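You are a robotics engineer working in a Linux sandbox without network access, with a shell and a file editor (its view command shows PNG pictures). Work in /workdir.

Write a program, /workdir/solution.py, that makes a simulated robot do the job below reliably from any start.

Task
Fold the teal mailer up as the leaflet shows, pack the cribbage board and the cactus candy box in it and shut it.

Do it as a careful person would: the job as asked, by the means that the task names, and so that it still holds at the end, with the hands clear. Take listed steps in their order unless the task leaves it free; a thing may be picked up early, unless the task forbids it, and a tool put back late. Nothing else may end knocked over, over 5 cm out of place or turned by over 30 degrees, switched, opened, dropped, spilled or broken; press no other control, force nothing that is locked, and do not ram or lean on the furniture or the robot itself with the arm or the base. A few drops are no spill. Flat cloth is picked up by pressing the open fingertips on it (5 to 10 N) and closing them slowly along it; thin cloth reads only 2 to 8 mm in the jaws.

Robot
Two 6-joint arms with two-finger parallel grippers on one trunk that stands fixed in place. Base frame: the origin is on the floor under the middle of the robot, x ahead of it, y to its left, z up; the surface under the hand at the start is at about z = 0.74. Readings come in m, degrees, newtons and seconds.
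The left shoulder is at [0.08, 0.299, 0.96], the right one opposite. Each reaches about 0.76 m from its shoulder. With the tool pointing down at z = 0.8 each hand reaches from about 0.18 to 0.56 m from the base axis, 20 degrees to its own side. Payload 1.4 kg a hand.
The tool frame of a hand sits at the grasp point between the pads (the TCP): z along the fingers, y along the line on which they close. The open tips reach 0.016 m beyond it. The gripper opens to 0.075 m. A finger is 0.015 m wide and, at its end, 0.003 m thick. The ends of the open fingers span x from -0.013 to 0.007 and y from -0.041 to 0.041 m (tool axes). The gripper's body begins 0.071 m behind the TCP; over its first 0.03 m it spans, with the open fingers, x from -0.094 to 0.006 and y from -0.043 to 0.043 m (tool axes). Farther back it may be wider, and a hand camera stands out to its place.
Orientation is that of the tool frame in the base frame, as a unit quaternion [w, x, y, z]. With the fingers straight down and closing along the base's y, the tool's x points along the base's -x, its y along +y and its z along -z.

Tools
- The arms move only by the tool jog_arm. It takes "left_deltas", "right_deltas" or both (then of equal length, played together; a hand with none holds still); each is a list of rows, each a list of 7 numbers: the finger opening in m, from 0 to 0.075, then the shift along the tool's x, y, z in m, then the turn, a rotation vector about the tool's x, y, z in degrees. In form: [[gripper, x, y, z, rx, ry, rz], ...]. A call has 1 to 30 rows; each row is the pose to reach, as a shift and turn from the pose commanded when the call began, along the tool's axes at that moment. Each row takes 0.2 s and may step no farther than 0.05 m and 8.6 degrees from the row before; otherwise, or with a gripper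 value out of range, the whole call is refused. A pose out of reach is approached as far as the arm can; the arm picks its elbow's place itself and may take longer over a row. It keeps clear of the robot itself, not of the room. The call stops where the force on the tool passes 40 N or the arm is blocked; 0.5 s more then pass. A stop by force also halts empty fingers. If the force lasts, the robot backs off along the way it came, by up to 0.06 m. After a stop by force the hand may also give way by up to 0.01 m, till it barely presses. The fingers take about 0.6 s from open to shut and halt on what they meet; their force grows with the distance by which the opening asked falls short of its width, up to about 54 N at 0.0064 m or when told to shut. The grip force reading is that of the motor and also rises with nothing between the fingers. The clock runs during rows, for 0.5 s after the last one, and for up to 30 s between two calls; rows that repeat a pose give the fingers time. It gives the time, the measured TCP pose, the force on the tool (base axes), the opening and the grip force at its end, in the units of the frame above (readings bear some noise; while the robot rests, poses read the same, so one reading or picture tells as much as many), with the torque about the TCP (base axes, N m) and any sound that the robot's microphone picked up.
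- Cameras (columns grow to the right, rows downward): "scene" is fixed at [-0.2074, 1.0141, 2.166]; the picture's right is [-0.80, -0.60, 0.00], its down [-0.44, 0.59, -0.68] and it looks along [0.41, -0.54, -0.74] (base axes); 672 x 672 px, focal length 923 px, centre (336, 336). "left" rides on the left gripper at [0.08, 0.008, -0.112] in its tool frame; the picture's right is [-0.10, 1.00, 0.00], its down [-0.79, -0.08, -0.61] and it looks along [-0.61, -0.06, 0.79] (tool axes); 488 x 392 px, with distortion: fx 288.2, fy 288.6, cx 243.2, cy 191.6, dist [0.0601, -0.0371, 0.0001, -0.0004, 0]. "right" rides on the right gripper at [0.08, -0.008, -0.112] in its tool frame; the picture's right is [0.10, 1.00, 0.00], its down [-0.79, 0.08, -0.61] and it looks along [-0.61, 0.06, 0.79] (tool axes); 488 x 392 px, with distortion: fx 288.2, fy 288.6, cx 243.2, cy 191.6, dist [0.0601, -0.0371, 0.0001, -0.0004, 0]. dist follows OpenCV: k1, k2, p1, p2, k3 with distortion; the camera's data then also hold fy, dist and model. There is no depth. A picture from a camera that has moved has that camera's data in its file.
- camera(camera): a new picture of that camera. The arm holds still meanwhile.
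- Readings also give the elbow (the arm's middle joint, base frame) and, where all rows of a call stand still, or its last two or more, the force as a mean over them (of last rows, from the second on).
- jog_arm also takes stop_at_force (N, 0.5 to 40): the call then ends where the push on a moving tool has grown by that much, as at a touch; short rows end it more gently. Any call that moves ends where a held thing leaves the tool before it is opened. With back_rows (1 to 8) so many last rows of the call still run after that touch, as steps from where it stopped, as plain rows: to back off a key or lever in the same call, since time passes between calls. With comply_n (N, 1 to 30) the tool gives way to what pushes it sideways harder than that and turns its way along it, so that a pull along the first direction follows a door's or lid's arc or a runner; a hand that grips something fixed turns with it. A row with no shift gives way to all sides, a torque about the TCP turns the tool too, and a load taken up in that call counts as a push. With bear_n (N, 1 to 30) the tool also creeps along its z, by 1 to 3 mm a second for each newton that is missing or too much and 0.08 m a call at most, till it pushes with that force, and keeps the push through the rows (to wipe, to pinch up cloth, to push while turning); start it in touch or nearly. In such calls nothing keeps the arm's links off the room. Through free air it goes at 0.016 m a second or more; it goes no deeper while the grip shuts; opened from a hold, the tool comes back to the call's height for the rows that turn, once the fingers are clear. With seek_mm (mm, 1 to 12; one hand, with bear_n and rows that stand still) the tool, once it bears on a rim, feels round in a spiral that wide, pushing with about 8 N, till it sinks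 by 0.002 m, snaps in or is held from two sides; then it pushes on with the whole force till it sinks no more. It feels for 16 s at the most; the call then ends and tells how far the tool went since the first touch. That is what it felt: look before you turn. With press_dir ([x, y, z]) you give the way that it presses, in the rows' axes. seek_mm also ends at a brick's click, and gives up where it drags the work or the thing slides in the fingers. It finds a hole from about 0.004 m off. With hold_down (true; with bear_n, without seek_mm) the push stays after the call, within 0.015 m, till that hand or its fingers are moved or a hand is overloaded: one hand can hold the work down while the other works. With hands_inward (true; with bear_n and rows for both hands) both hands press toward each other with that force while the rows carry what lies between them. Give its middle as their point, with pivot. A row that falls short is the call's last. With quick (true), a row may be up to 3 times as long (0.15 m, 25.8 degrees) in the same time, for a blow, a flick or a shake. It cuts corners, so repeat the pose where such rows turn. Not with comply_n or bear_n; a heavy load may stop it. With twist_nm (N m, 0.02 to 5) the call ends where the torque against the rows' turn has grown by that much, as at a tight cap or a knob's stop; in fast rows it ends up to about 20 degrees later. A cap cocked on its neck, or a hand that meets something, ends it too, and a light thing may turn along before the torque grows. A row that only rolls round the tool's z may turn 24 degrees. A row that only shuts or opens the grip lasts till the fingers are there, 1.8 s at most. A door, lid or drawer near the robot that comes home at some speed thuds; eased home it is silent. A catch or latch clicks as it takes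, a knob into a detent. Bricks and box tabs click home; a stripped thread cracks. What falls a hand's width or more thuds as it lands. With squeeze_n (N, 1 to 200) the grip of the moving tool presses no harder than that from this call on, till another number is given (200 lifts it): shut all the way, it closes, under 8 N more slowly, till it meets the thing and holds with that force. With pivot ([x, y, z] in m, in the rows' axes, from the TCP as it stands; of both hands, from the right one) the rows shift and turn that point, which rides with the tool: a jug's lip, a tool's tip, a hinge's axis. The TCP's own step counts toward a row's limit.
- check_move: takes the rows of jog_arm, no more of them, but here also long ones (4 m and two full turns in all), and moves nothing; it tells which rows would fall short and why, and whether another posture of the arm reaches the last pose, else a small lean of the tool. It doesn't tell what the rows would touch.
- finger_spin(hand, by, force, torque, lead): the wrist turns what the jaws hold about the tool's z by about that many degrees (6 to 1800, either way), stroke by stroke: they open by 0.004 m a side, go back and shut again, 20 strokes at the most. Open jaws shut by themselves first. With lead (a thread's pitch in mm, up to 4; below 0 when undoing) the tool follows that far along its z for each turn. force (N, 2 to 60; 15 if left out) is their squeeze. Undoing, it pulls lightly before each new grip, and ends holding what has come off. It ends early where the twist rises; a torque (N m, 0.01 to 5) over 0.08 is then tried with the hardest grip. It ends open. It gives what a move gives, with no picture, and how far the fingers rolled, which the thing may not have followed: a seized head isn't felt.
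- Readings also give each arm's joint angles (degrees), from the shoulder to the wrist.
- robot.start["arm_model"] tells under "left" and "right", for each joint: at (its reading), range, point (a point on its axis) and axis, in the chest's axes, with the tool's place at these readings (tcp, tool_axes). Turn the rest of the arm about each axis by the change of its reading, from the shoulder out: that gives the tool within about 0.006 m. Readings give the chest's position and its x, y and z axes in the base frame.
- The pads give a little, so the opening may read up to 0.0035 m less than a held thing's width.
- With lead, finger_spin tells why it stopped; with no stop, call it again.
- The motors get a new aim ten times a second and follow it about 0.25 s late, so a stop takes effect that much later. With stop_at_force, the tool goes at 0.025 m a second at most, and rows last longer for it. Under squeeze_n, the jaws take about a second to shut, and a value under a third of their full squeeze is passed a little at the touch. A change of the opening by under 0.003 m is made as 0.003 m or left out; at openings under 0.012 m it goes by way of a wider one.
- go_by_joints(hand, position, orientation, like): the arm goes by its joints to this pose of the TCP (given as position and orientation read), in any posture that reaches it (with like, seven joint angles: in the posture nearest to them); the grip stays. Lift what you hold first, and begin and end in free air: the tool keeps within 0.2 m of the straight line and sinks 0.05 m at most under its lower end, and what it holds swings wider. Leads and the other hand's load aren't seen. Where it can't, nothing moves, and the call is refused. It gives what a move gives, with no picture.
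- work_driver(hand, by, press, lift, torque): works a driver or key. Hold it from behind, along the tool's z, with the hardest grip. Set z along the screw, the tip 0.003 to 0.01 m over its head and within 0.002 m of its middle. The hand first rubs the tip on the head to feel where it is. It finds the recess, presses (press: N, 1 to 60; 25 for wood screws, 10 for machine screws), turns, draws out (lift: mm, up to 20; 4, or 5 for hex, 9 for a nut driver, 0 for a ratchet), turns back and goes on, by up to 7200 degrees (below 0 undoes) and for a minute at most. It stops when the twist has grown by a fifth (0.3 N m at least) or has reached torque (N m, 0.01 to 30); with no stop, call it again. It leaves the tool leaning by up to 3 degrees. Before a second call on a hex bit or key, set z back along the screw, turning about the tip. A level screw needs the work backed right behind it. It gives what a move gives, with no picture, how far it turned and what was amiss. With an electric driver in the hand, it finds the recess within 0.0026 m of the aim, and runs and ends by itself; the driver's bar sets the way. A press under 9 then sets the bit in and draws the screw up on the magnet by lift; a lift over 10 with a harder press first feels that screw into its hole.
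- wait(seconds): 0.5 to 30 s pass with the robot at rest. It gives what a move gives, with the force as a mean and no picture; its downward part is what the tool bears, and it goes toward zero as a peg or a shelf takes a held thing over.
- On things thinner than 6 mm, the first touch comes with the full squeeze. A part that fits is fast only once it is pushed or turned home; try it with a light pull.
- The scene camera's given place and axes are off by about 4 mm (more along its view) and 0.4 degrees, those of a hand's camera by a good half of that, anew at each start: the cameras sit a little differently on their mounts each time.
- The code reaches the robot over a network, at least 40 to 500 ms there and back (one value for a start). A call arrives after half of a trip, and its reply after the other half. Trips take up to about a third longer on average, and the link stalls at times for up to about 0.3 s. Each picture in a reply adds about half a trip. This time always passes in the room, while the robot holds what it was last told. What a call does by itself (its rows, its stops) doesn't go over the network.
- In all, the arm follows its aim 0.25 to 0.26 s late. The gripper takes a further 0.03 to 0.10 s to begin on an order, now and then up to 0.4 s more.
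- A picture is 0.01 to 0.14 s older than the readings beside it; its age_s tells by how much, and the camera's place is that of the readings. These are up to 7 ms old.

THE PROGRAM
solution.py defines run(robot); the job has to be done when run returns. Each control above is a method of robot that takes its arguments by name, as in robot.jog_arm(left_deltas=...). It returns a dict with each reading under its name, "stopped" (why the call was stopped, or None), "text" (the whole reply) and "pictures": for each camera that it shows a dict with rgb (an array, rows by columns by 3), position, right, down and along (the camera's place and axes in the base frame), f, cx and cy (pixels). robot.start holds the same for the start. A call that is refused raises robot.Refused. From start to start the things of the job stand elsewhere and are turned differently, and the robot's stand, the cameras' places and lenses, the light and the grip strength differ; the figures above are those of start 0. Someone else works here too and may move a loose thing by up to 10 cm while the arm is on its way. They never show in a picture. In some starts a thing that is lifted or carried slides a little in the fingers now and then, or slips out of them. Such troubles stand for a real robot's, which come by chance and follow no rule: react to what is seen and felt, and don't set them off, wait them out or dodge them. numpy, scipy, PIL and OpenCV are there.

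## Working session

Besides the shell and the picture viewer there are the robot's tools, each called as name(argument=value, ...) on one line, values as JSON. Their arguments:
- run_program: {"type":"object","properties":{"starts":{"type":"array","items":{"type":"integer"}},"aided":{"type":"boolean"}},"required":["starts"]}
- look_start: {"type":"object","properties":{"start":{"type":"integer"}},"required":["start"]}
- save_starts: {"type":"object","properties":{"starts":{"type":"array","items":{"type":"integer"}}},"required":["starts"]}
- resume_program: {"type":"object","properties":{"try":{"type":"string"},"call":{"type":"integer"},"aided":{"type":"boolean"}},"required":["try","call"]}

Start 0 reads:
time: 0.0
left_position: [0.3649, 0.284, 0.9521]
left_orientation: [0.002, 0.002, 1.0, -0.002]
left_wrist_force: [0.1, -0.5, -0.4]
left_torque: [-0.03, -0.01, 0.0]
left_finger_gap: 0.0749
left_finger_force: 0.3
left_joint angles: [2.6, 16.9, 0.0, 91.4, 71.4, 89.8, 2.3]
left_elbow: [0.1571, 0.296, 1.2131]
right_position: [0.376, -0.4467, 0.9482]
right_orientation: [0.003, 0.001, 1.0, -0.008]
right_wrist_force: [0.5, -0.4, -0.7]
right_torque: [-0.04, 0.0, 0.02]
right_finger_gap: 0.0749
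right_finger_force: 0.1
right_joint angles: [-21.8, 25.6, 0.0, 80.3, 73.5, 90.8, -21.8]
right_elbow: [0.1841, -0.3499, 1.198]
chest position: [-0.0, -0.0002, 0.96]
chest axes: [[1.0, 0.0, 0.0], [0.0, 1.0, 0.0], [0.0, 0.0, 1.0]]
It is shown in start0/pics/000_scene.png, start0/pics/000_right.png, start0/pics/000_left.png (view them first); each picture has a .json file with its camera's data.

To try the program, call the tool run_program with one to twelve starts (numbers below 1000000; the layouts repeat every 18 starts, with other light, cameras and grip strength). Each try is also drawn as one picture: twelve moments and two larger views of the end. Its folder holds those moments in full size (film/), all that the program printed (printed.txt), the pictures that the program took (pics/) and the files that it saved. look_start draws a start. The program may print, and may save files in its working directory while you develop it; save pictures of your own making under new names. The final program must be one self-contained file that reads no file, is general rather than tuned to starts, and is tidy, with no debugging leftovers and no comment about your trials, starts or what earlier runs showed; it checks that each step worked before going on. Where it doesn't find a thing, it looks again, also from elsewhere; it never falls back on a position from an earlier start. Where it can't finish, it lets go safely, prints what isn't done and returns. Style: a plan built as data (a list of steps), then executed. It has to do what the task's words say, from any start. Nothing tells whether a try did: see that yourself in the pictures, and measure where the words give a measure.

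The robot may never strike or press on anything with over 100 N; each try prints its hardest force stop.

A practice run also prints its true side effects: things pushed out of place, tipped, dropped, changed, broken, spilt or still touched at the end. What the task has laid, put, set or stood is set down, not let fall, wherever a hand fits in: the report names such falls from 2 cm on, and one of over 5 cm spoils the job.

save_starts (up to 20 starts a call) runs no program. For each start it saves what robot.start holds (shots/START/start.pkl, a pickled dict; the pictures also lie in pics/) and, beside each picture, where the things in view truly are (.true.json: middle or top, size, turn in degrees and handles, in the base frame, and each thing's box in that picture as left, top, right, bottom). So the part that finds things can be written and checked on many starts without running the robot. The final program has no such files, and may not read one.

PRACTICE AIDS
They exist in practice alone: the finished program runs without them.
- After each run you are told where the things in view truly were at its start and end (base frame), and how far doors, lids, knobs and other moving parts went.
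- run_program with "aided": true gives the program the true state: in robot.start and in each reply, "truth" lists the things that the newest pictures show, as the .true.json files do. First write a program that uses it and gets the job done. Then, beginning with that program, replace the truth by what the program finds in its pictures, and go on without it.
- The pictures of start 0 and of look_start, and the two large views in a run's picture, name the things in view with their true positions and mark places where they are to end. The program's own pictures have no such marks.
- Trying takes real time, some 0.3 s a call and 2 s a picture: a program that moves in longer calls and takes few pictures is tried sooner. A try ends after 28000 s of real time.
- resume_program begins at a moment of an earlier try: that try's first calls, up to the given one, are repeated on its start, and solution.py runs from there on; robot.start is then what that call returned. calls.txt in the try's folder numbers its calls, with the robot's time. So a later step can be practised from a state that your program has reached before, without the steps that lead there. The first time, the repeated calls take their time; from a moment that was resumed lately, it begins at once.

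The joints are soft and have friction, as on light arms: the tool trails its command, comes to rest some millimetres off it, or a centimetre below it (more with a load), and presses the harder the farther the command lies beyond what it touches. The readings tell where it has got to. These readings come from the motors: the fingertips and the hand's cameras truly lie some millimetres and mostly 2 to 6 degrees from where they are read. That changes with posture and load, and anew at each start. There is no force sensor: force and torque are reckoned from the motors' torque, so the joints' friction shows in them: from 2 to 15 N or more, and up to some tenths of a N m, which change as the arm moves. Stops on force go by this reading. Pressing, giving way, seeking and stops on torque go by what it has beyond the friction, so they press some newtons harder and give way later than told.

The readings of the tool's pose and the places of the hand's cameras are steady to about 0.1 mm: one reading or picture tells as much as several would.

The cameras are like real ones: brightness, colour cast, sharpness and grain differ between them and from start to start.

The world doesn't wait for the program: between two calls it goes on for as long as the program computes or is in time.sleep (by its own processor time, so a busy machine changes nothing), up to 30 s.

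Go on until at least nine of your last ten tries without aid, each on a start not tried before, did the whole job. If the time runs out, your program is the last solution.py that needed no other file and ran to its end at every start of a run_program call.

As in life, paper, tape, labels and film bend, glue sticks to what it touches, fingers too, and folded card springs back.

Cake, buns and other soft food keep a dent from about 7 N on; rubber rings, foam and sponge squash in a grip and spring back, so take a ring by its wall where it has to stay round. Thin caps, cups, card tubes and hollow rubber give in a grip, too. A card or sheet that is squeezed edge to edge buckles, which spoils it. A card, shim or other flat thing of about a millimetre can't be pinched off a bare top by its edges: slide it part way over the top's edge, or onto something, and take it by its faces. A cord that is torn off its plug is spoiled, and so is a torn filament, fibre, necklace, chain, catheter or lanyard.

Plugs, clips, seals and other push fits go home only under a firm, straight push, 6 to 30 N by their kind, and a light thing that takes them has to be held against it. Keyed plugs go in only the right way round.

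```bash
cd /workdir; ls -laR . | head -50; cat start0/pics/*.json; nproc; free -g; python3 -V; pip list 2>/dev/null
```

```text
.:
total 16
drwxr-xr-x  4 agent agent 4096 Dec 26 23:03 .
drwxr-xr-x 22 root  root  4096 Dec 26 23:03 ..
drwxr-xr-x  2 agent agent 4096 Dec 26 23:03 pics
drwxr-xr-x  3 agent agent 4096 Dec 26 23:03 start0

./pics:
total 8
drwxr-xr-x 2 agent agent 4096 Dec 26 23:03 .
drwxr-xr-x 4 agent agent 4096 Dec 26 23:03 ..

./start0:
total 12
drwxr-xr-x 3 agent agent 4096 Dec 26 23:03 .
drwxr-xr-x 4 agent agent 4096 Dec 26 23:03 ..
drwxr-xr-x 2 agent agent 4096 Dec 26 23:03 pics

./start0/pics:
total 1184
drwxr-xr-x 2 agent agent   4096 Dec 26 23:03 .
drwxr-xr-x 3 agent agent   4096 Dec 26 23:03 ..
-rw-r--r-- 1 agent agent    279 Jan  1  1970 000_left.json
-rw-r--r-- 1 agent agent 250453 Jan  1  1970 000_left.png
-rw-r--r-- 1 agent agent    277 Jan  1  1970 000_right.json
-rw-r--r-- 1 agent agent 210274 Jan  1  1970 000_right.png
-rw-r--r-- 1 agent agent    195 Jan  1  1970 000_scene.json
-rw-r--r-- 1 agent agent 724473 Jan  1  1970 000_scene.png
{"position": [0.2842, 0.2928, 1.0634], "right": [0.1017, 0.9948, -0.0042], "down": [0.7849, -0.0777, 0.6148], "along": [0.6113, -0.0659, -0.7886], "f": 288.2, "cx": 243.2, "cy": 191.6, "fy": 288.6, "dist": [0.0601, -0.0371, 0.0001, -0.0004, 0], "model": "radial", "age_s": 0.029}{"position": [0.2961, -0.4518, 1.06], "right": [-0.0961, 0.9952, -0.0174], "down": [0.7844, 0.0865, 0.6142], "along": [0.6128, 0.0454, -0.7889], "f": 288.2, "cx": 243.2, "cy": 191.6, "fy": 288.6, "dist": [0.0601, -0.0371, 0.0001, -0.0004, 0], "model": "radial", "age_s": 0.043}{"position": [-0.2074, 1.0141, 2.166], "right": [-0.7998, -0.6003, 0.0], "down": [-0.4428, 0.59, -0.6751], "along": [0.4053, -0.5399, -0.7377], "f": 923.2, "cx": 336.0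, "cy": 336.0, "age_s": 0.1}2
               total        used        free      shared  buff/cache   available
Mem:               3           0           3           0           0           3
Swap:              0           0           0
Python 3.13.15
```

View /workdir/start0/pics/000_scene.png

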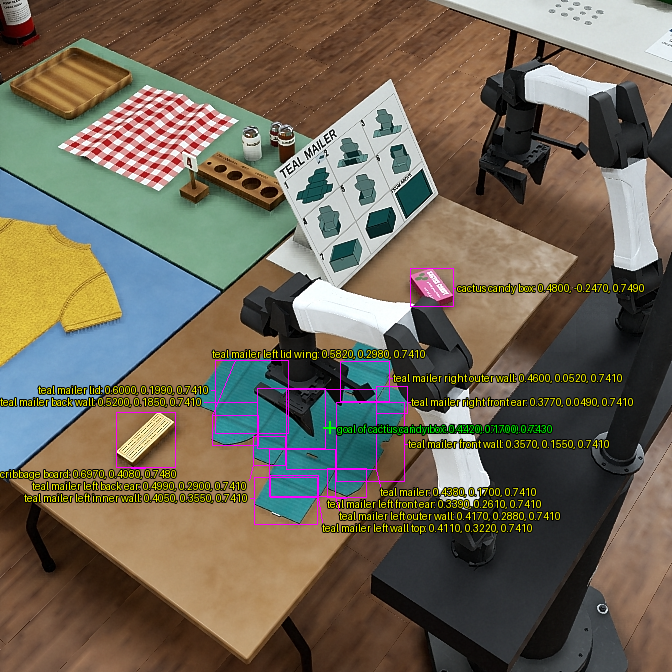

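View /workdir/start0/pics/000_left.png

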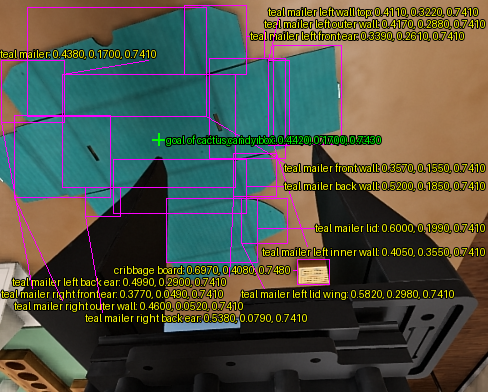

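View /workdir/start0/pics/000_right.png

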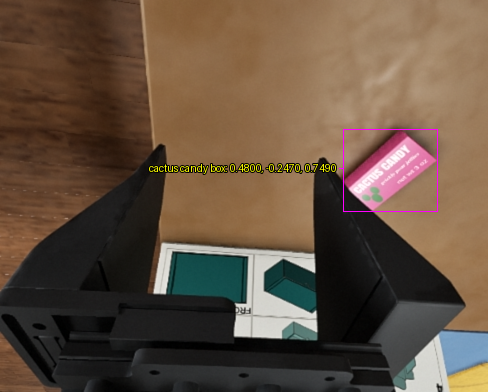

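save_starts(starts=[0,1,2,3,4,5,6,7,8,9,10,11,12,13,14,15,16,17])

```text
shots/0: start.pkl, pics/000_scene.true.json, pics/000_right.true.json, pics/000_left.true.json
shots/1: start.pkl, pics/000_scene.true.json, pics/000_right.true.json, pics/000_left.true.json
shots/2: start.pkl, pics/000_scene.true.json, pics/000_right.true.json, pics/000_left.true.json
shots/3: start.pkl, pics/000_scene.true.json, pics/000_right.true.json, pics/000_left.true.json
shots/4: start.pkl, pics/000_scene.true.json, pics/000_right.true.json, pics/000_left.true.json
shots/5: start.pkl, pics/000_scene.true.json, pics/000_right.true.json, pics/000_left.true.json
shots/6: start.pkl, pics/000_scene.true.json, pics/000_right.true.json, pics/000_left.true.json
shots/7: start.pkl, pics/000_scene.true.json, pics/000_right.true.json, pics/000_left.true.json
shots/8: start.pkl, pics/000_scene.true.json, pics/000_right.true.json, pics/000_left.true.json
shots/9: start.pkl, pics/000_scene.true.json, pics/000_right.true.json, pics/000_left.true.json
shots/10: start.pkl, pics/000_scene.true.json, pics/000_right.true.json, pics/000_left.true.json
shots/11: start.pkl, pics/000_scene.true.json, pics/000_right.true.json, pics/000_left.true.json
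shots/12: start.pkl, pics/000_scene.true.json, pics/000_right.true.json, pics/000_left.true.json
shots/13: start.pkl, pics/000_scene.true.json, pics/000_right.true.json, pics/000_left.true.json
shots/14: start.pkl, pics/000_scene.true.json, pics/000_right.true.json, pics/000_left.true.json
shots/15: start.pkl, pics/000_scene.true.json, pics/000_right.true.json, pics/000_left.true.json
shots/16: start.pkl, pics/000_scene.true.json, pics/000_right.true.json, pics/000_left.true.json
shots/17: start.pkl, pics/000_scene.true.json, pics/000_right.true.json, pics/000_left.true.json
```

```bash
cd /workdir; ls -R shots | head -40; cat shots/0/pics/*scene*.true.json; python3 -c "
import numpy, scipy, cv2, PIL
print(numpy.__version__, scipy.__version__, cv2.__version__, PIL.__version__)
"; python3 -c "import matplotlib" ; python3 -c "import mujoco"; which gcc g++ cc
```

```text
shots:
0
1
10
11
12
13
14
15
16
17
2
3
4
5
6
7
8
9

shots/0:
pics
start.pkl

shots/0/pics:
000_left.json
000_left.png
000_left.true.json
000_right.json
000_right.png
000_right.true.json
000_scene.json
000_scene.png
000_scene.true.json

shots/1:
pics
start.pkl

shots/1/pics:
{"time_s": 0.0, "things": [{"name": "teal mailer", "centre": [0.438, 0.17, 0.741], "size": [0.176, 0.103, 0.003], "yaw": -80.0, "tilt": 0, "foot_top_z": [0.74, 0.743], "box": [286, 389, 376, 469]}, {"name": "cribbage board", "centre": [0.697, 0.408, 0.748], "size": [0.115, 0.042, 0.017], "yaw": -89.0, "tilt": 0, "foot_top_z": [0.74, 0.757], "box": [116, 412, 175, 467]}, {"name": "teal mailer inside", "top": [0.442, 0.17, 0.743], "size": [0.132, 0.076], "yaw": -80.0}, {"name": "cactus candy box", "centre": [0.48, -0.247, 0.749], "size": [0.095, 0.055, 0.019], "yaw": 151.0, "tilt": 0, "foot_top_z": [0.74, 0.759], "box": [410, 268, 453, 306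]}, {"name": "teal mailer left front ear", "centre": [0.339, 0.261, 0.741], "handles": [[0.34, 0.278, 0.741]], "moves": "turns", "axis": [0.98, 0.18, 0.0], "pivot": [0.341, 0.238, 0.741], "now": -0.0, "shut_open": [90.0, 0.0], "box": [327, 468, 366, 497]}, {"name": "teal mailer left outer wall", "centre": [0.417, 0.288, 0.741], "moves": "turns", "axis": [0.98, 0.18, 0.0], "pivot": [0.423, 0.257, 0.741], "now": -0.0, "shut_open": [90.0, 0.0], "box": [269, 449, 335, 496]}, {"name": "teal mailer left wall top", "centre": [0.411, 0.322, 0.741], "moves": "turns", "axis": [0.98, 0.18, 0.0], "pivot": [0.411, 0.319, 0.741], "now": -0.0, "shut_open": [90.0, 0.0], "box": [270, 475, 318, 497]}, {"name": "teal mailer left inner wall", "centre": [0.405, 0.355, 0.741], "handles": [[0.4, 0.379, 0.741]], "moves": "turns", "axis": [0.98, 0.18, 0.0], "pivot": [0.41, 0.325, 0.741], "now": -0.0, "shut_open": [90.0, 0.0], "box": [254, 477, 317, 524]}, {"name": "teal mailer front wall", "centre": [0.357, 0.155, 0.741], "moves": "turns", "axis": [-0.18, 0.98, 0.0], "pivot": [0.388, 0.161, 0.741], "now": 0.0, "shut_open": [90.0, 0.0], "box": [336, 402, 404, 481]}, {"name": "teal mailer left back ear", "centre": [0.499, 0.29, 0.741], "handles": [[0.493, 0.306, 0.741]], "moves": "turns", "axis": [0.98, 0.18, 0.0], "pivot": [0.506, 0.268, 0.741], "now": 0.0, "shut_open": [90.0, 0.0], "box": [253, 436, 285, 465]}, {"name": "teal mailer back wall", "centre": [0.52, 0.185, 0.741], "moves": "turns", "axis": [0.18, -0.98, 0.0], "pivot": [0.489, 0.179, 0.741], "now": -0.0, "shut_open": [90.0, 0.0], "box": [257, 388, 325, 448]}, {"name": "teal mailer left lid wing", "centre": [0.582, 0.298, 0.741], "handles": [[0.588, 0.322, 0.741]], "moves": "turns", "axis": [0.98, 0.18, 0.0], "pivot": [0.585, 0.275, 0.741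], "now": 0.0, "shut_open": [90.0, 0.0], "box": [212, 415, 258, 445]}, {"name": "teal mailer right front ear", "centre": [0.377, 0.049, 0.741], "handles": [[0.384, 0.033, 0.741]], "moves": "turns", "axis": [-0.98, -0.18, 0.0], "pivot": [0.371, 0.071, 0.741], "now": -0.0, "shut_open": [90.0, 0.0], "box": [376, 386, 407, 413]}, {"name": "teal mailer lid", "centre": [0.6, 0.199, 0.741], "moves": "turns", "axis": [0.18, -0.98, 0.0], "pivot": [0.551, 0.19, 0.741], "now": -0.0, "shut_open": [90.0, 0.0], "box": [215, 360, 288, 433]}, {"name": "teal mailer right outer wall", "centre": [0.46, 0.052, 0.741], "moves": "turns", "axis": [-0.98, -0.18, 0.0], "pivot": [0.454, 0.083, 0.741], "now": -0.0, "shut_open": [90.0, 0.0], "box": [340, 361, 389, 401]}, {"name": "teal mailer right back ear", "centre": [0.538, 0.079, 0.741], "handles": [[0.537, 0.061, 0.741]], "moves": "turns", "axis": [-0.98, -0.18, 0.0], "pivot": [0.536, 0.101, 0.741], "now": 0.0, "shut_open": [90.0, 0.0]}]}2.3.5 1.16.1 4.12.0 12.3.0Traceback (most recent call last):
  File "<string>", line 1, in <module>
    import matplotlib
ModuleNotFoundError: No module named 'matplotlib'
which: no gcc in (/usr/local/sbin:/usr/local/bin:/usr/sbin:/usr/bin:/sbin:/bin)
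which: no g++ in (/usr/local/sbin:/usr/local/bin:/usr/sbin:/usr/bin:/sbin:/bin)
which: no cc in (/usr/local/sbin:/usr/local/bin:/usr/sbin:/usr/bin:/sbin:/bin)
```

```bash
cd /workdir; python3 -c "
import importlib.metadata as m
print(sorted((d.metadata['Name'],d.version) for d in m.distributions()))
"
python3 - <<'E'
import pickle,json
s=pickle.load(open('shots/0/start.pkl','rb'))
for k,v in s.items():
    if k=='pictures':
        for c,p in v.items(): print(c,{a:(b.shape if hasattr(b,'shape') else b) for a,b in p.items()})
    else: print(k,':',v)
for c in ['left','right','scene']:
    print(c)
    for t in json.load(open(f'shots/0/pics/000_{c}.true.json'))['things']: print('  ',t)
E
```

```text
[('PyOpenGL', '3.1.10'), ('absl-py', '2.2.2'), ('etils', '1.12.0'), ('fsspec', '2024.12.0'), ('glfw', '2.10.0'), ('importlib_resources', '6.4.4'), ('mujoco', '3.10.0'), ('numpy', '2.3.5'), ('opencv-python-headless', '4.12.0.88'), ('pillow', '12.3.0'), ('scipy', '1.16.1'), ('typing_extensions', '4.15.0'), ('zipp', '3.21.0')]
stopped : None
text : time: 0.0
left_position: [0.3649, 0.284, 0.9521]
left_orientation: [0.002, 0.002, 1.0, -0.002]
left_wrist_force: [0.1, -0.5, -0.4]
left_torque: [-0.03, -0.01, 0.0]
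left_finger_gap: 0.0749
left_finger_force: 0.3
left_joint angles: [2.6, 16.9, 0.0, 91.4, 71.4, 89.8, 2.3]
left_elbow: [0.1571, 0.296, 1.2131]
right_position: [0.376, -0.4467, 0.9482]
right_orientation: [0.003, 0.001, 1.0, -0.008]
right_wrist_force: [0.5, -0.4, -0.7]
right_torque: [-0.04, 0.0, 0.02]
right_finger_gap: 0.0749
right_finger_force: 0.1
right_joint angles: [-21.8, 25.6, 0.0, 80.3, 73.5, 90.8, -21.8]
right_elbow: [0.1841, -0.3499, 1.198]
chest position: [-0.0, -0.0002, 0.96]
chest axes: [[1.0, 0.0, 0.0], [0.0, 1.0, 0.0], [0.0, 0.0, 1.0]]
time : 0.0
left_position : [0.3649, 0.284, 0.9521]
left_orientation : [0.002, 0.002, 1.0, -0.002]
left_wrist_force : [0.1, -0.5, -0.4]
left_torque : [-0.03, -0.01, 0.0]
left_finger_gap : 0.0749
left_finger_force : 0.3
left_joint angles : [2.6, 16.9, 0.0, 91.4, 71.4, 89.8, 2.3]
left_elbow : [0.1571, 0.296, 1.2131]
right_position : [0.376, -0.4467, 0.9482]
right_orientation : [0.003, 0.001, 1.0, -0.008]
right_wrist_force : [0.5, -0.4, -0.7]
right_torque : [-0.04, 0.0, 0.02]
right_finger_gap : 0.0749
right_finger_force : 0.1
right_joint angles : [-21.8, 25.6, 0.0, 80.3, 73.5, 90.8, -21.8]
right_elbow : [0.1841, -0.3499, 1.198]
chest position : [-0.0, -0.0002, 0.96]
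chest axes : [[1.0, 0.0, 0.0], [0.0, 1.0, 0.0], [0.0, 0.0, 1.0]]
scene {'position': (3,), 'right': (3,), 'down': (3,), 'along': (3,), 'f': 923.2, 'cx': 336.0, 'cy': 336.0, 'age_s': 0.1, 'rgb': (672, 672, 3)}
right {'position': (3,), 'right': (3,), 'down': (3,), 'along': (3,), 'f': 288.2, 'cx': 243.2, 'cy': 191.6, 'fy': 288.6, 'dist': (5,), 'model': 'radial', 'age_s': 0.043, 'rgb': (392, 488, 3)}
left {'position': (3,), 'right': (3,), 'down': (3,), 'along': (3,), 'f': 288.2, 'cx': 243.2, 'cy': 191.6, 'fy': 288.6, 'dist': (5,), 'model': 'radial', 'age_s': 0.029, 'rgb': (392, 488, 3)}
arm_model : {'left': {'at': [2.56, 16.91, 0.0, 91.43, 71.43, 89.78, 2.32], 'range': [[-148.0, 173.0], [-88.0, 118.0], [0.0, 0.0], [2.0, 175.0], [-88.0, 88.0], [2.0, 178.0], [-118.0, 118.0]], 'point': [[0.06, 0.3, -0.0409], [0.08, 0.2991, 0.0], [0.08, 0.2991, 0.0], [0.1567, 0.2957, 0.2526], [0.4079, 0.2844, 0.2325], [0.4476, 0.2827, 0.1586], [0.4083, 0.2843, 0.1232]], 'axis': [[0.0, 0.0, -1.0], [0.0446, 0.999, 0.0], [0.0, 0.0, 0.0], [0.0446, 0.999, 0.0], [0.0446, 0.999, 0.0], [0.999, -0.0446, 0.0041], [-0.0039, 0.004, 1.0]], 'slides': [False, False, False, False, False, False, False], 'tcp': [0.3648, 0.284, -0.008], 'tool_axes': [[-1.0, 0.0041, -0.0039], [0.0042, 1.0, -0.004], [0.0039, -0.004, -1.0]]}, 'right': {'at': [-21.85, 25.58, 0.0, 80.31, 73.46, 90.76, -21.78], 'range': [[-148.0, 173.0], [-88.0, 118.0], [0.0, 0.0], [2.0, 175.0], [-88.0, 88.0], [2.0, 178.0], [-118.0, 118.0]], 'point': [[0.06, -0.3, -0.0409], [0.0786, -0.3074, 0.0], [0.0786, -0.3074, 0.0], [0.1844, -0.3498, 0.2381], [0.4183, -0.4436, 0.2288], [0.4558, -0.4587, 0.1552], [0.4193, -0.4445, 0.1195]], 'axis': [[0.0, 0.0, 1.0], [0.3721, 0.9282, 0.0], [0.0, 0.0, 0.0], [0.3721, 0.9282, 0.0], [0.3721, 0.9282, 0.0], [-0.9281, 0.3721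, -0.0113], [0.0056, -0.0165, -0.9999]], 'slides': [False, False, False, False, False, False, False], 'tcp': [0.376, -0.4466, -0.0118], 'tool_axes': [[-1.0, 0.0012, -0.0056], [0.0013, 0.9999, -0.0164], [0.0056, -0.0165, -0.9999]]}}
left
   {'name': 'teal mailer', 'centre': [0.438, 0.17, 0.741], 'size': [0.176, 0.103, 0.003], 'yaw': -80.0, 'tilt': 0, 'foot_top_z': [0.74, 0.743], 'box': [62, 74, 235, 187]}
   {'name': 'cribbage board', 'centre': [0.697, 0.408, 0.748], 'size': [0.115, 0.042, 0.017], 'yaw': -89.0, 'tilt': 0, 'foot_top_z': [0.74, 0.757], 'box': [297, 259, 329, 284]}
   {'name': 'teal mailer inside', 'top': [0.442, 0.17, 0.743], 'size': [0.132, 0.076], 'yaw': -80.0}
   {'name': 'cactus candy box', 'centre': [0.48, -0.247, 0.749], 'size': [0.095, 0.055, 0.019], 'yaw': 151.0, 'tilt': 0, 'foot_top_z': [0.74, 0.759]}
   {'name': 'teal mailer left front ear', 'centre': [0.339, 0.261, 0.741], 'handles': [[0.34, 0.278, 0.741]], 'moves': 'turns', 'axis': [0.98, 0.18, 0.0], 'pivot': [0.341, 0.238, 0.741], 'now': -0.0, 'shut_open': [90.0, 0.0], 'box': [184, 5, 246, 74]}
   {'name': 'teal mailer left outer wall', 'centre': [0.417, 0.288, 0.741], 'moves': 'turns', 'axis': [0.98, 0.18, 0.0], 'pivot': [0.423, 0.257, 0.741], 'now': -0.0, 'shut_open': [90.0, 0.0], 'box': [209, 58, 285, 158]}
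   {'name': 'teal mailer left wall top', 'centre': [0.411, 0.322, 0.741], 'moves': 'turns', 'axis': [0.98, 0.18, 0.0], 'pivot': [0.411, 0.319, 0.741], 'now': -0.0, 'shut_open': [90.0, 0.0], 'box': [268, 60, 289, 145]}
   {'name': 'teal mailer left inner wall', 'centre': [0.405, 0.355, 0.741], 'handles': [[0.4, 0.379, 0.741]], 'moves': 'turns', 'axis': [0.98, 0.18, 0.0], 'pivot': [0.41, 0.325, 0.741], 'now': -0.0, 'shut_open': [90.0, 0.0], 'box': [273, 45, 341, 144]}
   {'name': 'teal mailer front wall', 'centre': [0.357, 0.155, 0.741], 'moves': 'turns', 'axis': [-0.18, 0.98, 0.0], 'pivot': [0.388, 0.161, 0.741], 'now': 0.0, 'shut_open': [90.0, 0.0], 'box': [27, 7, 206, 116]}
   {'name': 'teal mailer left back ear', 'centre': [0.499, 0.29, 0.741], 'handles': [[0.493, 0.306, 0.741]], 'moves': 'turns', 'axis': [0.98, 0.18, 0.0], 'pivot': [0.506, 0.268, 0.741], 'now': 0.0, 'shut_open': [90.0, 0.0], 'box': [233, 153, 276, 196]}
   {'name': 'teal mailer back wall', 'centre': [0.52, 0.185, 0.741], 'moves': 'turns', 'axis': [0.18, -0.98, 0.0], 'pivot': [0.489, 0.179, 0.741], 'now': -0.0, 'shut_open': [90.0, 0.0], 'box': [113, 159, 246, 213]}
   {'name': 'teal mailer left lid wing', 'centre': [0.582, 0.298, 0.741], 'handles': [[0.588, 0.322, 0.741]], 'moves': 'turns', 'axis': [0.98, 0.18, 0.0], 'pivot': [0.585, 0.275, 0.741], 'now': 0.0, 'shut_open': [90.0, 0.0], 'box': [241, 198, 287, 243]}
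   {'name': 'teal mailer right front ear', 'centre': [0.377, 0.049, 0.741], 'handles': [[0.384, 0.033, 0.741]], 'moves': 'turns', 'axis': [-0.98, -0.18, 0.0], 'pivot': [0.371, 0.071, 0.741], 'now': -0.0, 'shut_open': [90.0, 0.0], 'box': [1, 60, 64, 122]}
   {'name': 'teal mailer lid', 'centre': [0.6, 0.199, 0.741], 'moves': 'turns', 'axis': [0.18, -0.98, 0.0], 'pivot': [0.551, 0.19, 0.741], 'now': -0.0, 'shut_open': [90.0, 0.0], 'box': [166, 198, 257, 262]}
   {'name': 'teal mailer right outer wall', 'centre': [0.46, 0.052, 0.741], 'moves': 'turns', 'axis': [-0.98, -0.18, 0.0], 'pivot': [0.454, 0.083, 0.741], 'now': -0.0, 'shut_open': [90.0, 0.0], 'box': [14, 115, 110, 197]}
   {'name': 'teal mailer right back ear', 'centre': [0.538, 0.079, 0.741], 'handles': [[0.537, 0.061, 0.741]], 'moves': 'turns', 'axis': [-0.98, -0.18, 0.0], 'pivot': [0.536, 0.101, 0.741], 'now': 0.0, 'shut_open': [90.0, 0.0], 'box': [85, 187, 120, 216]}
right
   {'name': 'teal mailer', 'centre': [0.438, 0.17, 0.741], 'size': [0.176, 0.103, 0.003], 'yaw': -80.0, 'tilt': 0, 'foot_top_z': [0.74, 0.743]}
   {'name': 'cribbage board', 'centre': [0.697, 0.408, 0.748], 'size': [0.115, 0.042, 0.017], 'yaw': -89.0, 'tilt': 0, 'foot_top_z': [0.74, 0.757]}
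   {'name': 'teal mailer inside', 'top': [0.442, 0.17, 0.743], 'size': [0.132, 0.076], 'yaw': -80.0}
   {'name': 'cactus candy box', 'centre': [0.48, -0.247, 0.749], 'size': [0.095, 0.055, 0.019], 'yaw': 151.0, 'tilt': 0, 'foot_top_z': [0.74, 0.759], 'box': [343, 129, 437, 211]}
   {'name': 'teal mailer left front ear', 'centre': [0.339, 0.261, 0.741], 'handles': [[0.34, 0.278, 0.741]], 'moves': 'turns', 'axis': [0.98, 0.18, 0.0], 'pivot': [0.341, 0.238, 0.741], 'now': -0.0, 'shut_open': [90.0, 0.0]}
   {'name': 'teal mailer left outer wall', 'centre': [0.417, 0.288, 0.741], 'moves': 'turns', 'axis': [0.98, 0.18, 0.0], 'pivot': [0.423, 0.257, 0.741], 'now': -0.0, 'shut_open': [90.0, 0.0]}
   {'name': 'teal mailer left wall top', 'centre': [0.411, 0.322, 0.741], 'moves': 'turns', 'axis': [0.98, 0.18, 0.0], 'pivot': [0.411, 0.319, 0.741], 'now': -0.0, 'shut_open': [90.0, 0.0]}
   {'name': 'teal mailer left inner wall', 'centre': [0.405, 0.355, 0.741], 'handles': [[0.4, 0.379, 0.741]], 'moves': 'turns', 'axis': [0.98, 0.18, 0.0], 'pivot': [0.41, 0.325, 0.741], 'now': -0.0, 'shut_open': [90.0, 0.0]}
   {'name': 'teal mailer front wall', 'centre': [0.357, 0.155, 0.741], 'moves': 'turns', 'axis': [-0.18, 0.98, 0.0], 'pivot': [0.388, 0.161, 0.741], 'now': 0.0, 'shut_open': [90.0, 0.0]}
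   {'name': 'teal mailer left back ear', 'centre': [0.499, 0.29, 0.741], 'handles': [[0.493, 0.306, 0.741]], 'moves': 'turns', 'axis': [0.98, 0.18, 0.0], 'pivot': [0.506, 0.268, 0.741], 'now': 0.0, 'shut_open': [90.0, 0.0]}
   {'name': 'teal mailer back wall', 'centre': [0.52, 0.185, 0.741], 'moves': 'turns', 'axis': [0.18, -0.98, 0.0], 'pivot': [0.489, 0.179, 0.741], 'now': -0.0, 'shut_open': [90.0, 0.0]}
   {'name': 'teal mailer left lid wing', 'centre': [0.582, 0.298, 0.741], 'handles': [[0.588, 0.322, 0.741]], 'moves': 'turns', 'axis': [0.98, 0.18, 0.0], 'pivot': [0.585, 0.275, 0.741], 'now': 0.0, 'shut_open': [90.0, 0.0]}
   {'name': 'teal mailer right front ear', 'centre': [0.377, 0.049, 0.741], 'handles': [[0.384, 0.033, 0.741]], 'moves': 'turns', 'axis': [-0.98, -0.18, 0.0], 'pivot': [0.371, 0.071, 0.741], 'now': -0.0, 'shut_open': [90.0, 0.0]}
   {'name': 'teal mailer lid', 'centre': [0.6, 0.199, 0.741], 'moves': 'turns', 'axis': [0.18, -0.98, 0.0], 'pivot': [0.551, 0.19, 0.741], 'now': -0.0, 'shut_open': [90.0, 0.0]}
   {'name': 'teal mailer right outer wall', 'centre': [0.46, 0.052, 0.741], 'moves': 'turns', 'axis': [-0.98, -0.18, 0.0], 'pivot': [0.454, 0.083, 0.741], 'now': -0.0, 'shut_open': [90.0, 0.0]}
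   {'name': 'teal mailer right back ear', 'centre': [0.538, 0.079, 0.741], 'handles': [[0.537, 0.061, 0.741]], 'moves': 'turns', 'axis': [-0.98, -0.18, 0.0], 'pivot': [0.536, 0.101, 0.741], 'now': 0.0, 'shut_open': [90.0, 0.0]}
scene
   {'name': 'teal mailer', 'centre': [0.438, 0.17, 0.741], 'size': [0.176, 0.103, 0.003], 'yaw': -80.0, 'tilt': 0, 'foot_top_z': [0.74, 0.743], 'box': [286, 389, 376, 469]}
   {'name': 'cribbage board', 'centre': [0.697, 0.408, 0.748], 'size': [0.115, 0.042, 0.017], 'yaw': -89.0, 'tilt': 0, 'foot_top_z': [0.74, 0.757], 'box': [116, 412, 175, 467]}
   {'name': 'teal mailer inside', 'top': [0.442, 0.17, 0.743], 'size': [0.132, 0.076], 'yaw': -80.0}
   {'name': 'cactus candy box', 'centre': [0.48, -0.247, 0.749], 'size': [0.095, 0.055, 0.019], 'yaw': 151.0, 'tilt': 0, 'foot_top_z': [0.74, 0.759], 'box': [410, 268, 453, 306]}
   {'name': 'teal mailer left front ear', 'centre': [0.339, 0.261, 0.741], 'handles': [[0.34, 0.278, 0.741]], 'moves': 'turns', 'axis': [0.98, 0.18, 0.0], 'pivot': [0.341, 0.238, 0.741], 'now': -0.0, 'shut_open': [90.0, 0.0], 'box': [327, 468, 366, 497]}
   {'name': 'teal mailer left outer wall', 'centre': [0.417, 0.288, 0.741], 'moves': 'turns', 'axis': [0.98, 0.18, 0.0], 'pivot': [0.423, 0.257, 0.741], 'now': -0.0, 'shut_open': [90.0, 0.0], 'box': [269, 449, 335, 496]}
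   {'name': 'teal mailer left wall top', 'centre': [0.411, 0.322, 0.741], 'moves': 'turns', 'axis': [0.98, 0.18, 0.0], 'pivot': [0.411, 0.319, 0.741], 'now': -0.0, 'shut_open': [90.0, 0.0], 'box': [270, 475, 318, 497]}
   {'name': 'teal mailer left inner wall', 'centre': [0.405, 0.355, 0.741], 'handles': [[0.4, 0.379, 0.741]], 'moves': 'turns', 'axis': [0.98, 0.18, 0.0], 'pivot': [0.41, 0.325, 0.741], 'now': -0.0, 'shut_open': [90.0, 0.0], 'box': [254, 477, 317, 524]}
   {'name': 'teal mailer front wall', 'centre': [0.357, 0.155, 0.741], 'moves': 'turns', 'axis': [-0.18, 0.98, 0.0], 'pivot': [0.388, 0.161, 0.741], 'now': 0.0, 'shut_open': [90.0, 0.0], 'box': [336, 402, 404, 481]}
   {'name': 'teal mailer left back ear', 'centre': [0.499, 0.29, 0.741], 'handles': [[0.493, 0.306, 0.741]], 'moves': 'turns', 'axis': [0.98, 0.18, 0.0], 'pivot': [0.506, 0.268, 0.741], 'now': 0.0, 'shut_open': [90.0, 0.0], 'box': [253, 436, 285, 465]}
   {'name': 'teal mailer back wall', 'centre': [0.52, 0.185, 0.741], 'moves': 'turns', 'axis': [0.18, -0.98, 0.0], 'pivot': [0.489, 0.179, 0.741], 'now': -0.0, 'shut_open': [90.0, 0.0], 'box': [257, 388, 325, 448]}
   {'name': 'teal mailer left lid wing', 'centre': [0.582, 0.298, 0.741], 'handles': [[0.588, 0.322, 0.741]], 'moves': 'turns', 'axis': [0.98, 0.18, 0.0], 'pivot': [0.585, 0.275, 0.741], 'now': 0.0, 'shut_open': [90.0, 0.0], 'box': [212, 415, 258, 445]}
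   {'name': 'teal mailer right front ear', 'centre': [0.377, 0.049, 0.741], 'handles': [[0.384, 0.033, 0.741]], 'moves': 'turns', 'axis': [-0.98, -0.18, 0.0], 'pivot': [0.371, 0.071, 0.741], 'now': -0.0, 'shut_open': [90.0, 0.0], 'box': [376, 386, 407, 413]}
   {'name': 'teal mailer lid', 'centre': [0.6, 0.199, 0.741], 'moves': 'turns', 'axis': [0.18, -0.98, 0.0], 'pivot': [0.551, 0.19, 0.741], 'now': -0.0, 'shut_open': [90.0, 0.0], 'box': [215, 360, 288, 433]}
   {'name': 'teal mailer right outer wall', 'centre': [0.46, 0.052, 0.741], 'moves': 'turns', 'axis': [-0.98, -0.18, 0.0], 'pivot': [0.454, 0.083, 0.741], 'now': -0.0, 'shut_open': [90.0, 0.0], 'box': [340, 361, 389, 401]}
   {'name': 'teal mailer right back ear', 'centre': [0.538, 0.079, 0.741], 'handles': [[0.537, 0.061, 0.741]], 'moves': 'turns', 'axis': [-0.98, -0.18, 0.0], 'pivot': [0.536, 0.101, 0.741], 'now': 0.0, 'shut_open': [90.0, 0.0]}
```

```bash
cd /workdir; python3 - <<'E'
import pickle,json
import numpy as np
for i in range(18):
    s=pickle.load(open(f'shots/{i}/start.pkl','rb'))
    T={}
    for c in ['left','right','scene']:
        for t in json.load(open(f'shots/{i}/pics/000_{c}.true.json'))['things']: T[t['name']]=t
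    print(i, s['left_position'], s['right_position'], s['pictures']['scene']['position'])
    for n,t in T.items():
        if 'moves' not in t and 'inside' not in n: print('    ',n,t.get('centre'),t.get('size'),t.get('yaw'),t.get('foot_top_z'))
E
python3 - <<'E'
from PIL import Image
for g in range(2):
    W=Image.new('RGB',(672*3,672*3))
    for k in range(9):
        W.paste(Image.open(f'/workdir/shots/{g*9+k}/pics/000_scene.png'),(672*(k%3),672*(k//3)))
    W.save(f'/workdir/pics/all{g}.png')
E
```

```text
0 [0.3649, 0.284, 0.9521] [0.376, -0.4467, 0.9482] [-0.2074  1.0141  2.166 ]
     teal mailer [0.438, 0.17, 0.741] [0.176, 0.103, 0.003] -80.0 [0.74, 0.743]
     cribbage board [0.697, 0.408, 0.748] [0.115, 0.042, 0.017] -89.0 [0.74, 0.757]
     cactus candy box [0.48, -0.247, 0.749] [0.095, 0.055, 0.019] 151.0 [0.74, 0.759]
1 [0.2825, 0.4363, 0.9508] [0.2885, -0.1679, 1.0259] [ 0.0132 -1.0925  1.7312]
     teal mailer [0.398, -0.004, 0.741] [0.176, 0.103, 0.003] -119.0 [0.74, 0.743]
     cribbage board [0.611, 0.167, 0.748] [0.115, 0.042, 0.017] 176.0 [0.74, 0.757]
     cactus candy box [0.41, -0.441, 0.749] [0.095, 0.055, 0.019] 29.0 [0.74, 0.759]
2 [0.195, 0.5243, 0.9849] [0.2699, -0.031, 0.9929] [-0.6409 -0.9436  2.0164]
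     teal mailer [0.257, 0.151, 0.741] [0.176, 0.103, 0.003] -120.0 [0.74, 0.743]
     cribbage board [0.412, 0.395, 0.748] [0.115, 0.042, 0.017] 127.0 [0.74, 0.757]
     cactus candy box [0.369, -0.272, 0.749] [0.095, 0.055, 0.019] -40.0 [0.74, 0.759]
3 [0.3068, 0.2491, 1.0158] [0.2727, -0.0199, 0.9531] [-0.6937 -1.0037  1.8629]
     teal mailer [0.34, 0.192, 0.741] [0.176, 0.103, 0.003] -153.0 [0.74, 0.743]
     cribbage board [0.514, 0.361, 0.748] [0.115, 0.042, 0.017] -156.0 [0.74, 0.757]
     cactus candy box [0.281, -0.259, 0.749] [0.095, 0.055, 0.019] 154.0 [0.74, 0.759]
4 [0.2784, 0.2783, 0.9875] [0.2695, -0.0467, 0.9805] [-0.0151 -0.7354  1.3897]
     teal mailer [0.313, 0.138, 0.741] [0.176, 0.103, 0.003] -118.0 [0.74, 0.743]
     cribbage board [0.38, 0.414, 0.748] [0.115, 0.042, 0.017] -111.0 [0.74, 0.757]
     cactus candy box [0.4, -0.275, 0.749] [0.095, 0.055, 0.019] 27.0 [0.74, 0.759]
5 [0.2899, 0.269, 0.9518] [0.2724, -0.0126, 0.9534] [ 0.0799 -1.146   1.5711]
     teal mailer [0.484, 0.18, 0.741] [0.176, 0.103, 0.003] 169.0 [0.74, 0.743]
     cribbage board [0.334, 0.357, 0.748] [0.115, 0.042, 0.017] -169.0 [0.74, 0.757]
     cactus candy box [0.335, -0.272, 0.749] [0.095, 0.055, 0.019] -49.0 [0.74, 0.759]
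6 [0.2114, 0.5149, 0.9903] [0.2683, -0.0576, 1.0087] [ 0.1433 -0.8963  1.091 ]
     teal mailer [0.421, 0.165, 0.741] [0.176, 0.103, 0.003] -108.0 [0.74, 0.743]
     cribbage board [0.591, 0.437, 0.748] [0.115, 0.042, 0.017] -14.0 [0.74, 0.757]
     cactus candy box [0.406, -0.287, 0.749] [0.095, 0.055, 0.019] 176.0 [0.74, 0.759]
7 [0.2237, 0.4982, 1.015] [0.2939, -0.4198, 0.9511] [ 0.1264 -0.0439  1.8269]
     teal mailer [0.396, 0.101, 0.741] [0.176, 0.103, 0.003] -64.0 [0.74, 0.743]
     cribbage board [0.625, 0.33, 0.748] [0.115, 0.042, 0.017] -161.0 [0.74, 0.757]
     cactus candy box [0.344, -0.185, 0.749] [0.095, 0.055, 0.019] 25.0 [0.74, 0.759]
     mailer leaflet [0.68, -0.23, 0.873] [0.42, 0.193, 0.265] -85.0 [0.74, 1.005]
8 [0.2922, 0.5637, 0.9527] [0.3251, -0.0745, 0.9529] [-0.5269 -0.9427  2.1335]
     teal mailer [0.293, 0.074, 0.741] [0.176, 0.103, 0.003] -88.0 [0.74, 0.743]
     cribbage board [0.526, 0.346, 0.748] [0.115, 0.042, 0.017] -117.0 [0.74, 0.757]
     cactus candy box [0.349, -0.303, 0.749] [0.095, 0.055, 0.019] 143.0 [0.74, 0.759]
9 [0.3588, 0.4752, 0.9529] [0.2869, -0.5656, 0.9545] [ 0.1518 -0.6008  1.7088]
     teal mailer [0.457, -0.052, 0.742] [0.176, 0.103, 0.003] -71.0 [0.74, 0.743]
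     cribbage board [0.681, 0.124, 0.748] [0.115, 0.042, 0.017] -23.0 [0.74, 0.757]
     cactus candy box [0.466, -0.387, 0.749] [0.095, 0.055, 0.019] 4.0 [0.74, 0.759]
     mailer leaflet [0.668, -0.452, 0.873] [0.42, 0.193, 0.265] -90.0 [0.74, 1.005]
10 [0.349, 0.1866, 0.9528] [0.2671, -0.0629, 1.0119] [-0.0298 -0.777   1.3696]
     teal mailer [0.47, 0.033, 0.741] [0.176, 0.103, 0.003] 47.0 [0.74, 0.743]
     cribbage board [0.316, 0.357, 0.748] [0.115, 0.042, 0.017] -155.0 [0.74, 0.757]
     cactus candy box [0.323, -0.207, 0.749] [0.095, 0.055, 0.019] 82.0 [0.74, 0.759]
11 [0.2541, 0.4806, 0.9871] [0.3183, -0.097, 0.9536] [ 0.0495 -0.8006  1.5335]
     teal mailer [0.408, 0.015, 0.741] [0.176, 0.103, 0.003] -99.0 [0.74, 0.743]
     cribbage board [0.529, 0.264, 0.748] [0.115, 0.042, 0.017] 51.0 [0.74, 0.757]
     cactus candy box [0.23, -0.163, 0.749] [0.095, 0.055, 0.019] 91.0 [0.74, 0.759]
12 [0.2618, 0.5844, 0.9532] [0.2735, -0.0162, 0.9524] [-0.2356  0.6556  1.4579]
     teal mailer [0.39, 0.114, 0.741] [0.176, 0.103, 0.003] -82.0 [0.74, 0.743]
     cribbage board [0.516, 0.422, 0.748] [0.115, 0.042, 0.017] -146.0 [0.74, 0.757]
     cactus candy box [0.325, -0.238, 0.749] [0.095, 0.055, 0.019] 148.0 [0.74, 0.759]
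13 [0.3593, 0.4836, 0.9462] [0.3413, -0.1973, 0.9519] [-0.3493 -1.7543  1.9881]
     teal mailer [0.426, -0.079, 0.741] [0.176, 0.103, 0.003] -61.0 [0.74, 0.743]
     cribbage board [0.692, 0.246, 0.748] [0.115, 0.042, 0.017] -132.0 [0.74, 0.757]
     cactus candy box [0.417, -0.363, 0.749] [0.095, 0.055, 0.019] 53.0 [0.74, 0.759]
14 [0.2849, 0.173, 1.0159] [0.2748, -0.4483, 0.9505] [ 0.2832 -0.7132  1.5538]
     teal mailer [0.421, 0.043, 0.741] [0.176, 0.103, 0.003] -109.0 [0.74, 0.743]
     cribbage board [0.648, 0.306, 0.748] [0.115, 0.042, 0.017] -80.0 [0.74, 0.757]
     cactus candy box [0.542, -0.253, 0.749] [0.095, 0.055, 0.019] -55.0 [0.74, 0.759]
15 [0.2786, 0.4441, 0.9498] [0.3603, -0.1608, 0.9526] [-0.0441 -0.9498  1.8251]
     teal mailer [0.363, -0.017, 0.741] [0.176, 0.103, 0.003] -108.0 [0.74, 0.743]
     cribbage board [0.577, 0.157, 0.748] [0.115, 0.042, 0.017] 6.0 [0.74, 0.757]
     cactus candy box [0.355, -0.304, 0.749] [0.095, 0.055, 0.019] 2.0 [0.74, 0.759]
16 [0.3531, 0.1792, 0.9521] [0.2626, -0.0801, 0.9953] [-0.0346 -0.841   1.3859]
     teal mailer [0.28, 0.012, 0.741] [0.176, 0.103, 0.003] -102.0 [0.74, 0.743]
     cribbage board [0.344, 0.276, 0.748] [0.115, 0.042, 0.017] 8.0 [0.74, 0.757]
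     cactus candy box [0.39, -0.255, 0.749] [0.095, 0.055, 0.019] 54.0 [0.74, 0.759]
17 [0.2139, 0.5126, 0.9881] [0.2667, -0.0536, 0.9539] [ 0.0947 -0.803   1.4183]
     teal mailer [0.255, 0.072, 0.741] [0.176, 0.103, 0.003] -85.0 [0.74, 0.743]
     cribbage board [0.471, 0.434, 0.748] [0.115, 0.042, 0.017] 82.0 [0.74, 0.757]
     cactus candy box [0.382, -0.203, 0.749] [0.095, 0.055, 0.019] 111.0 [0.74, 0.759]
```

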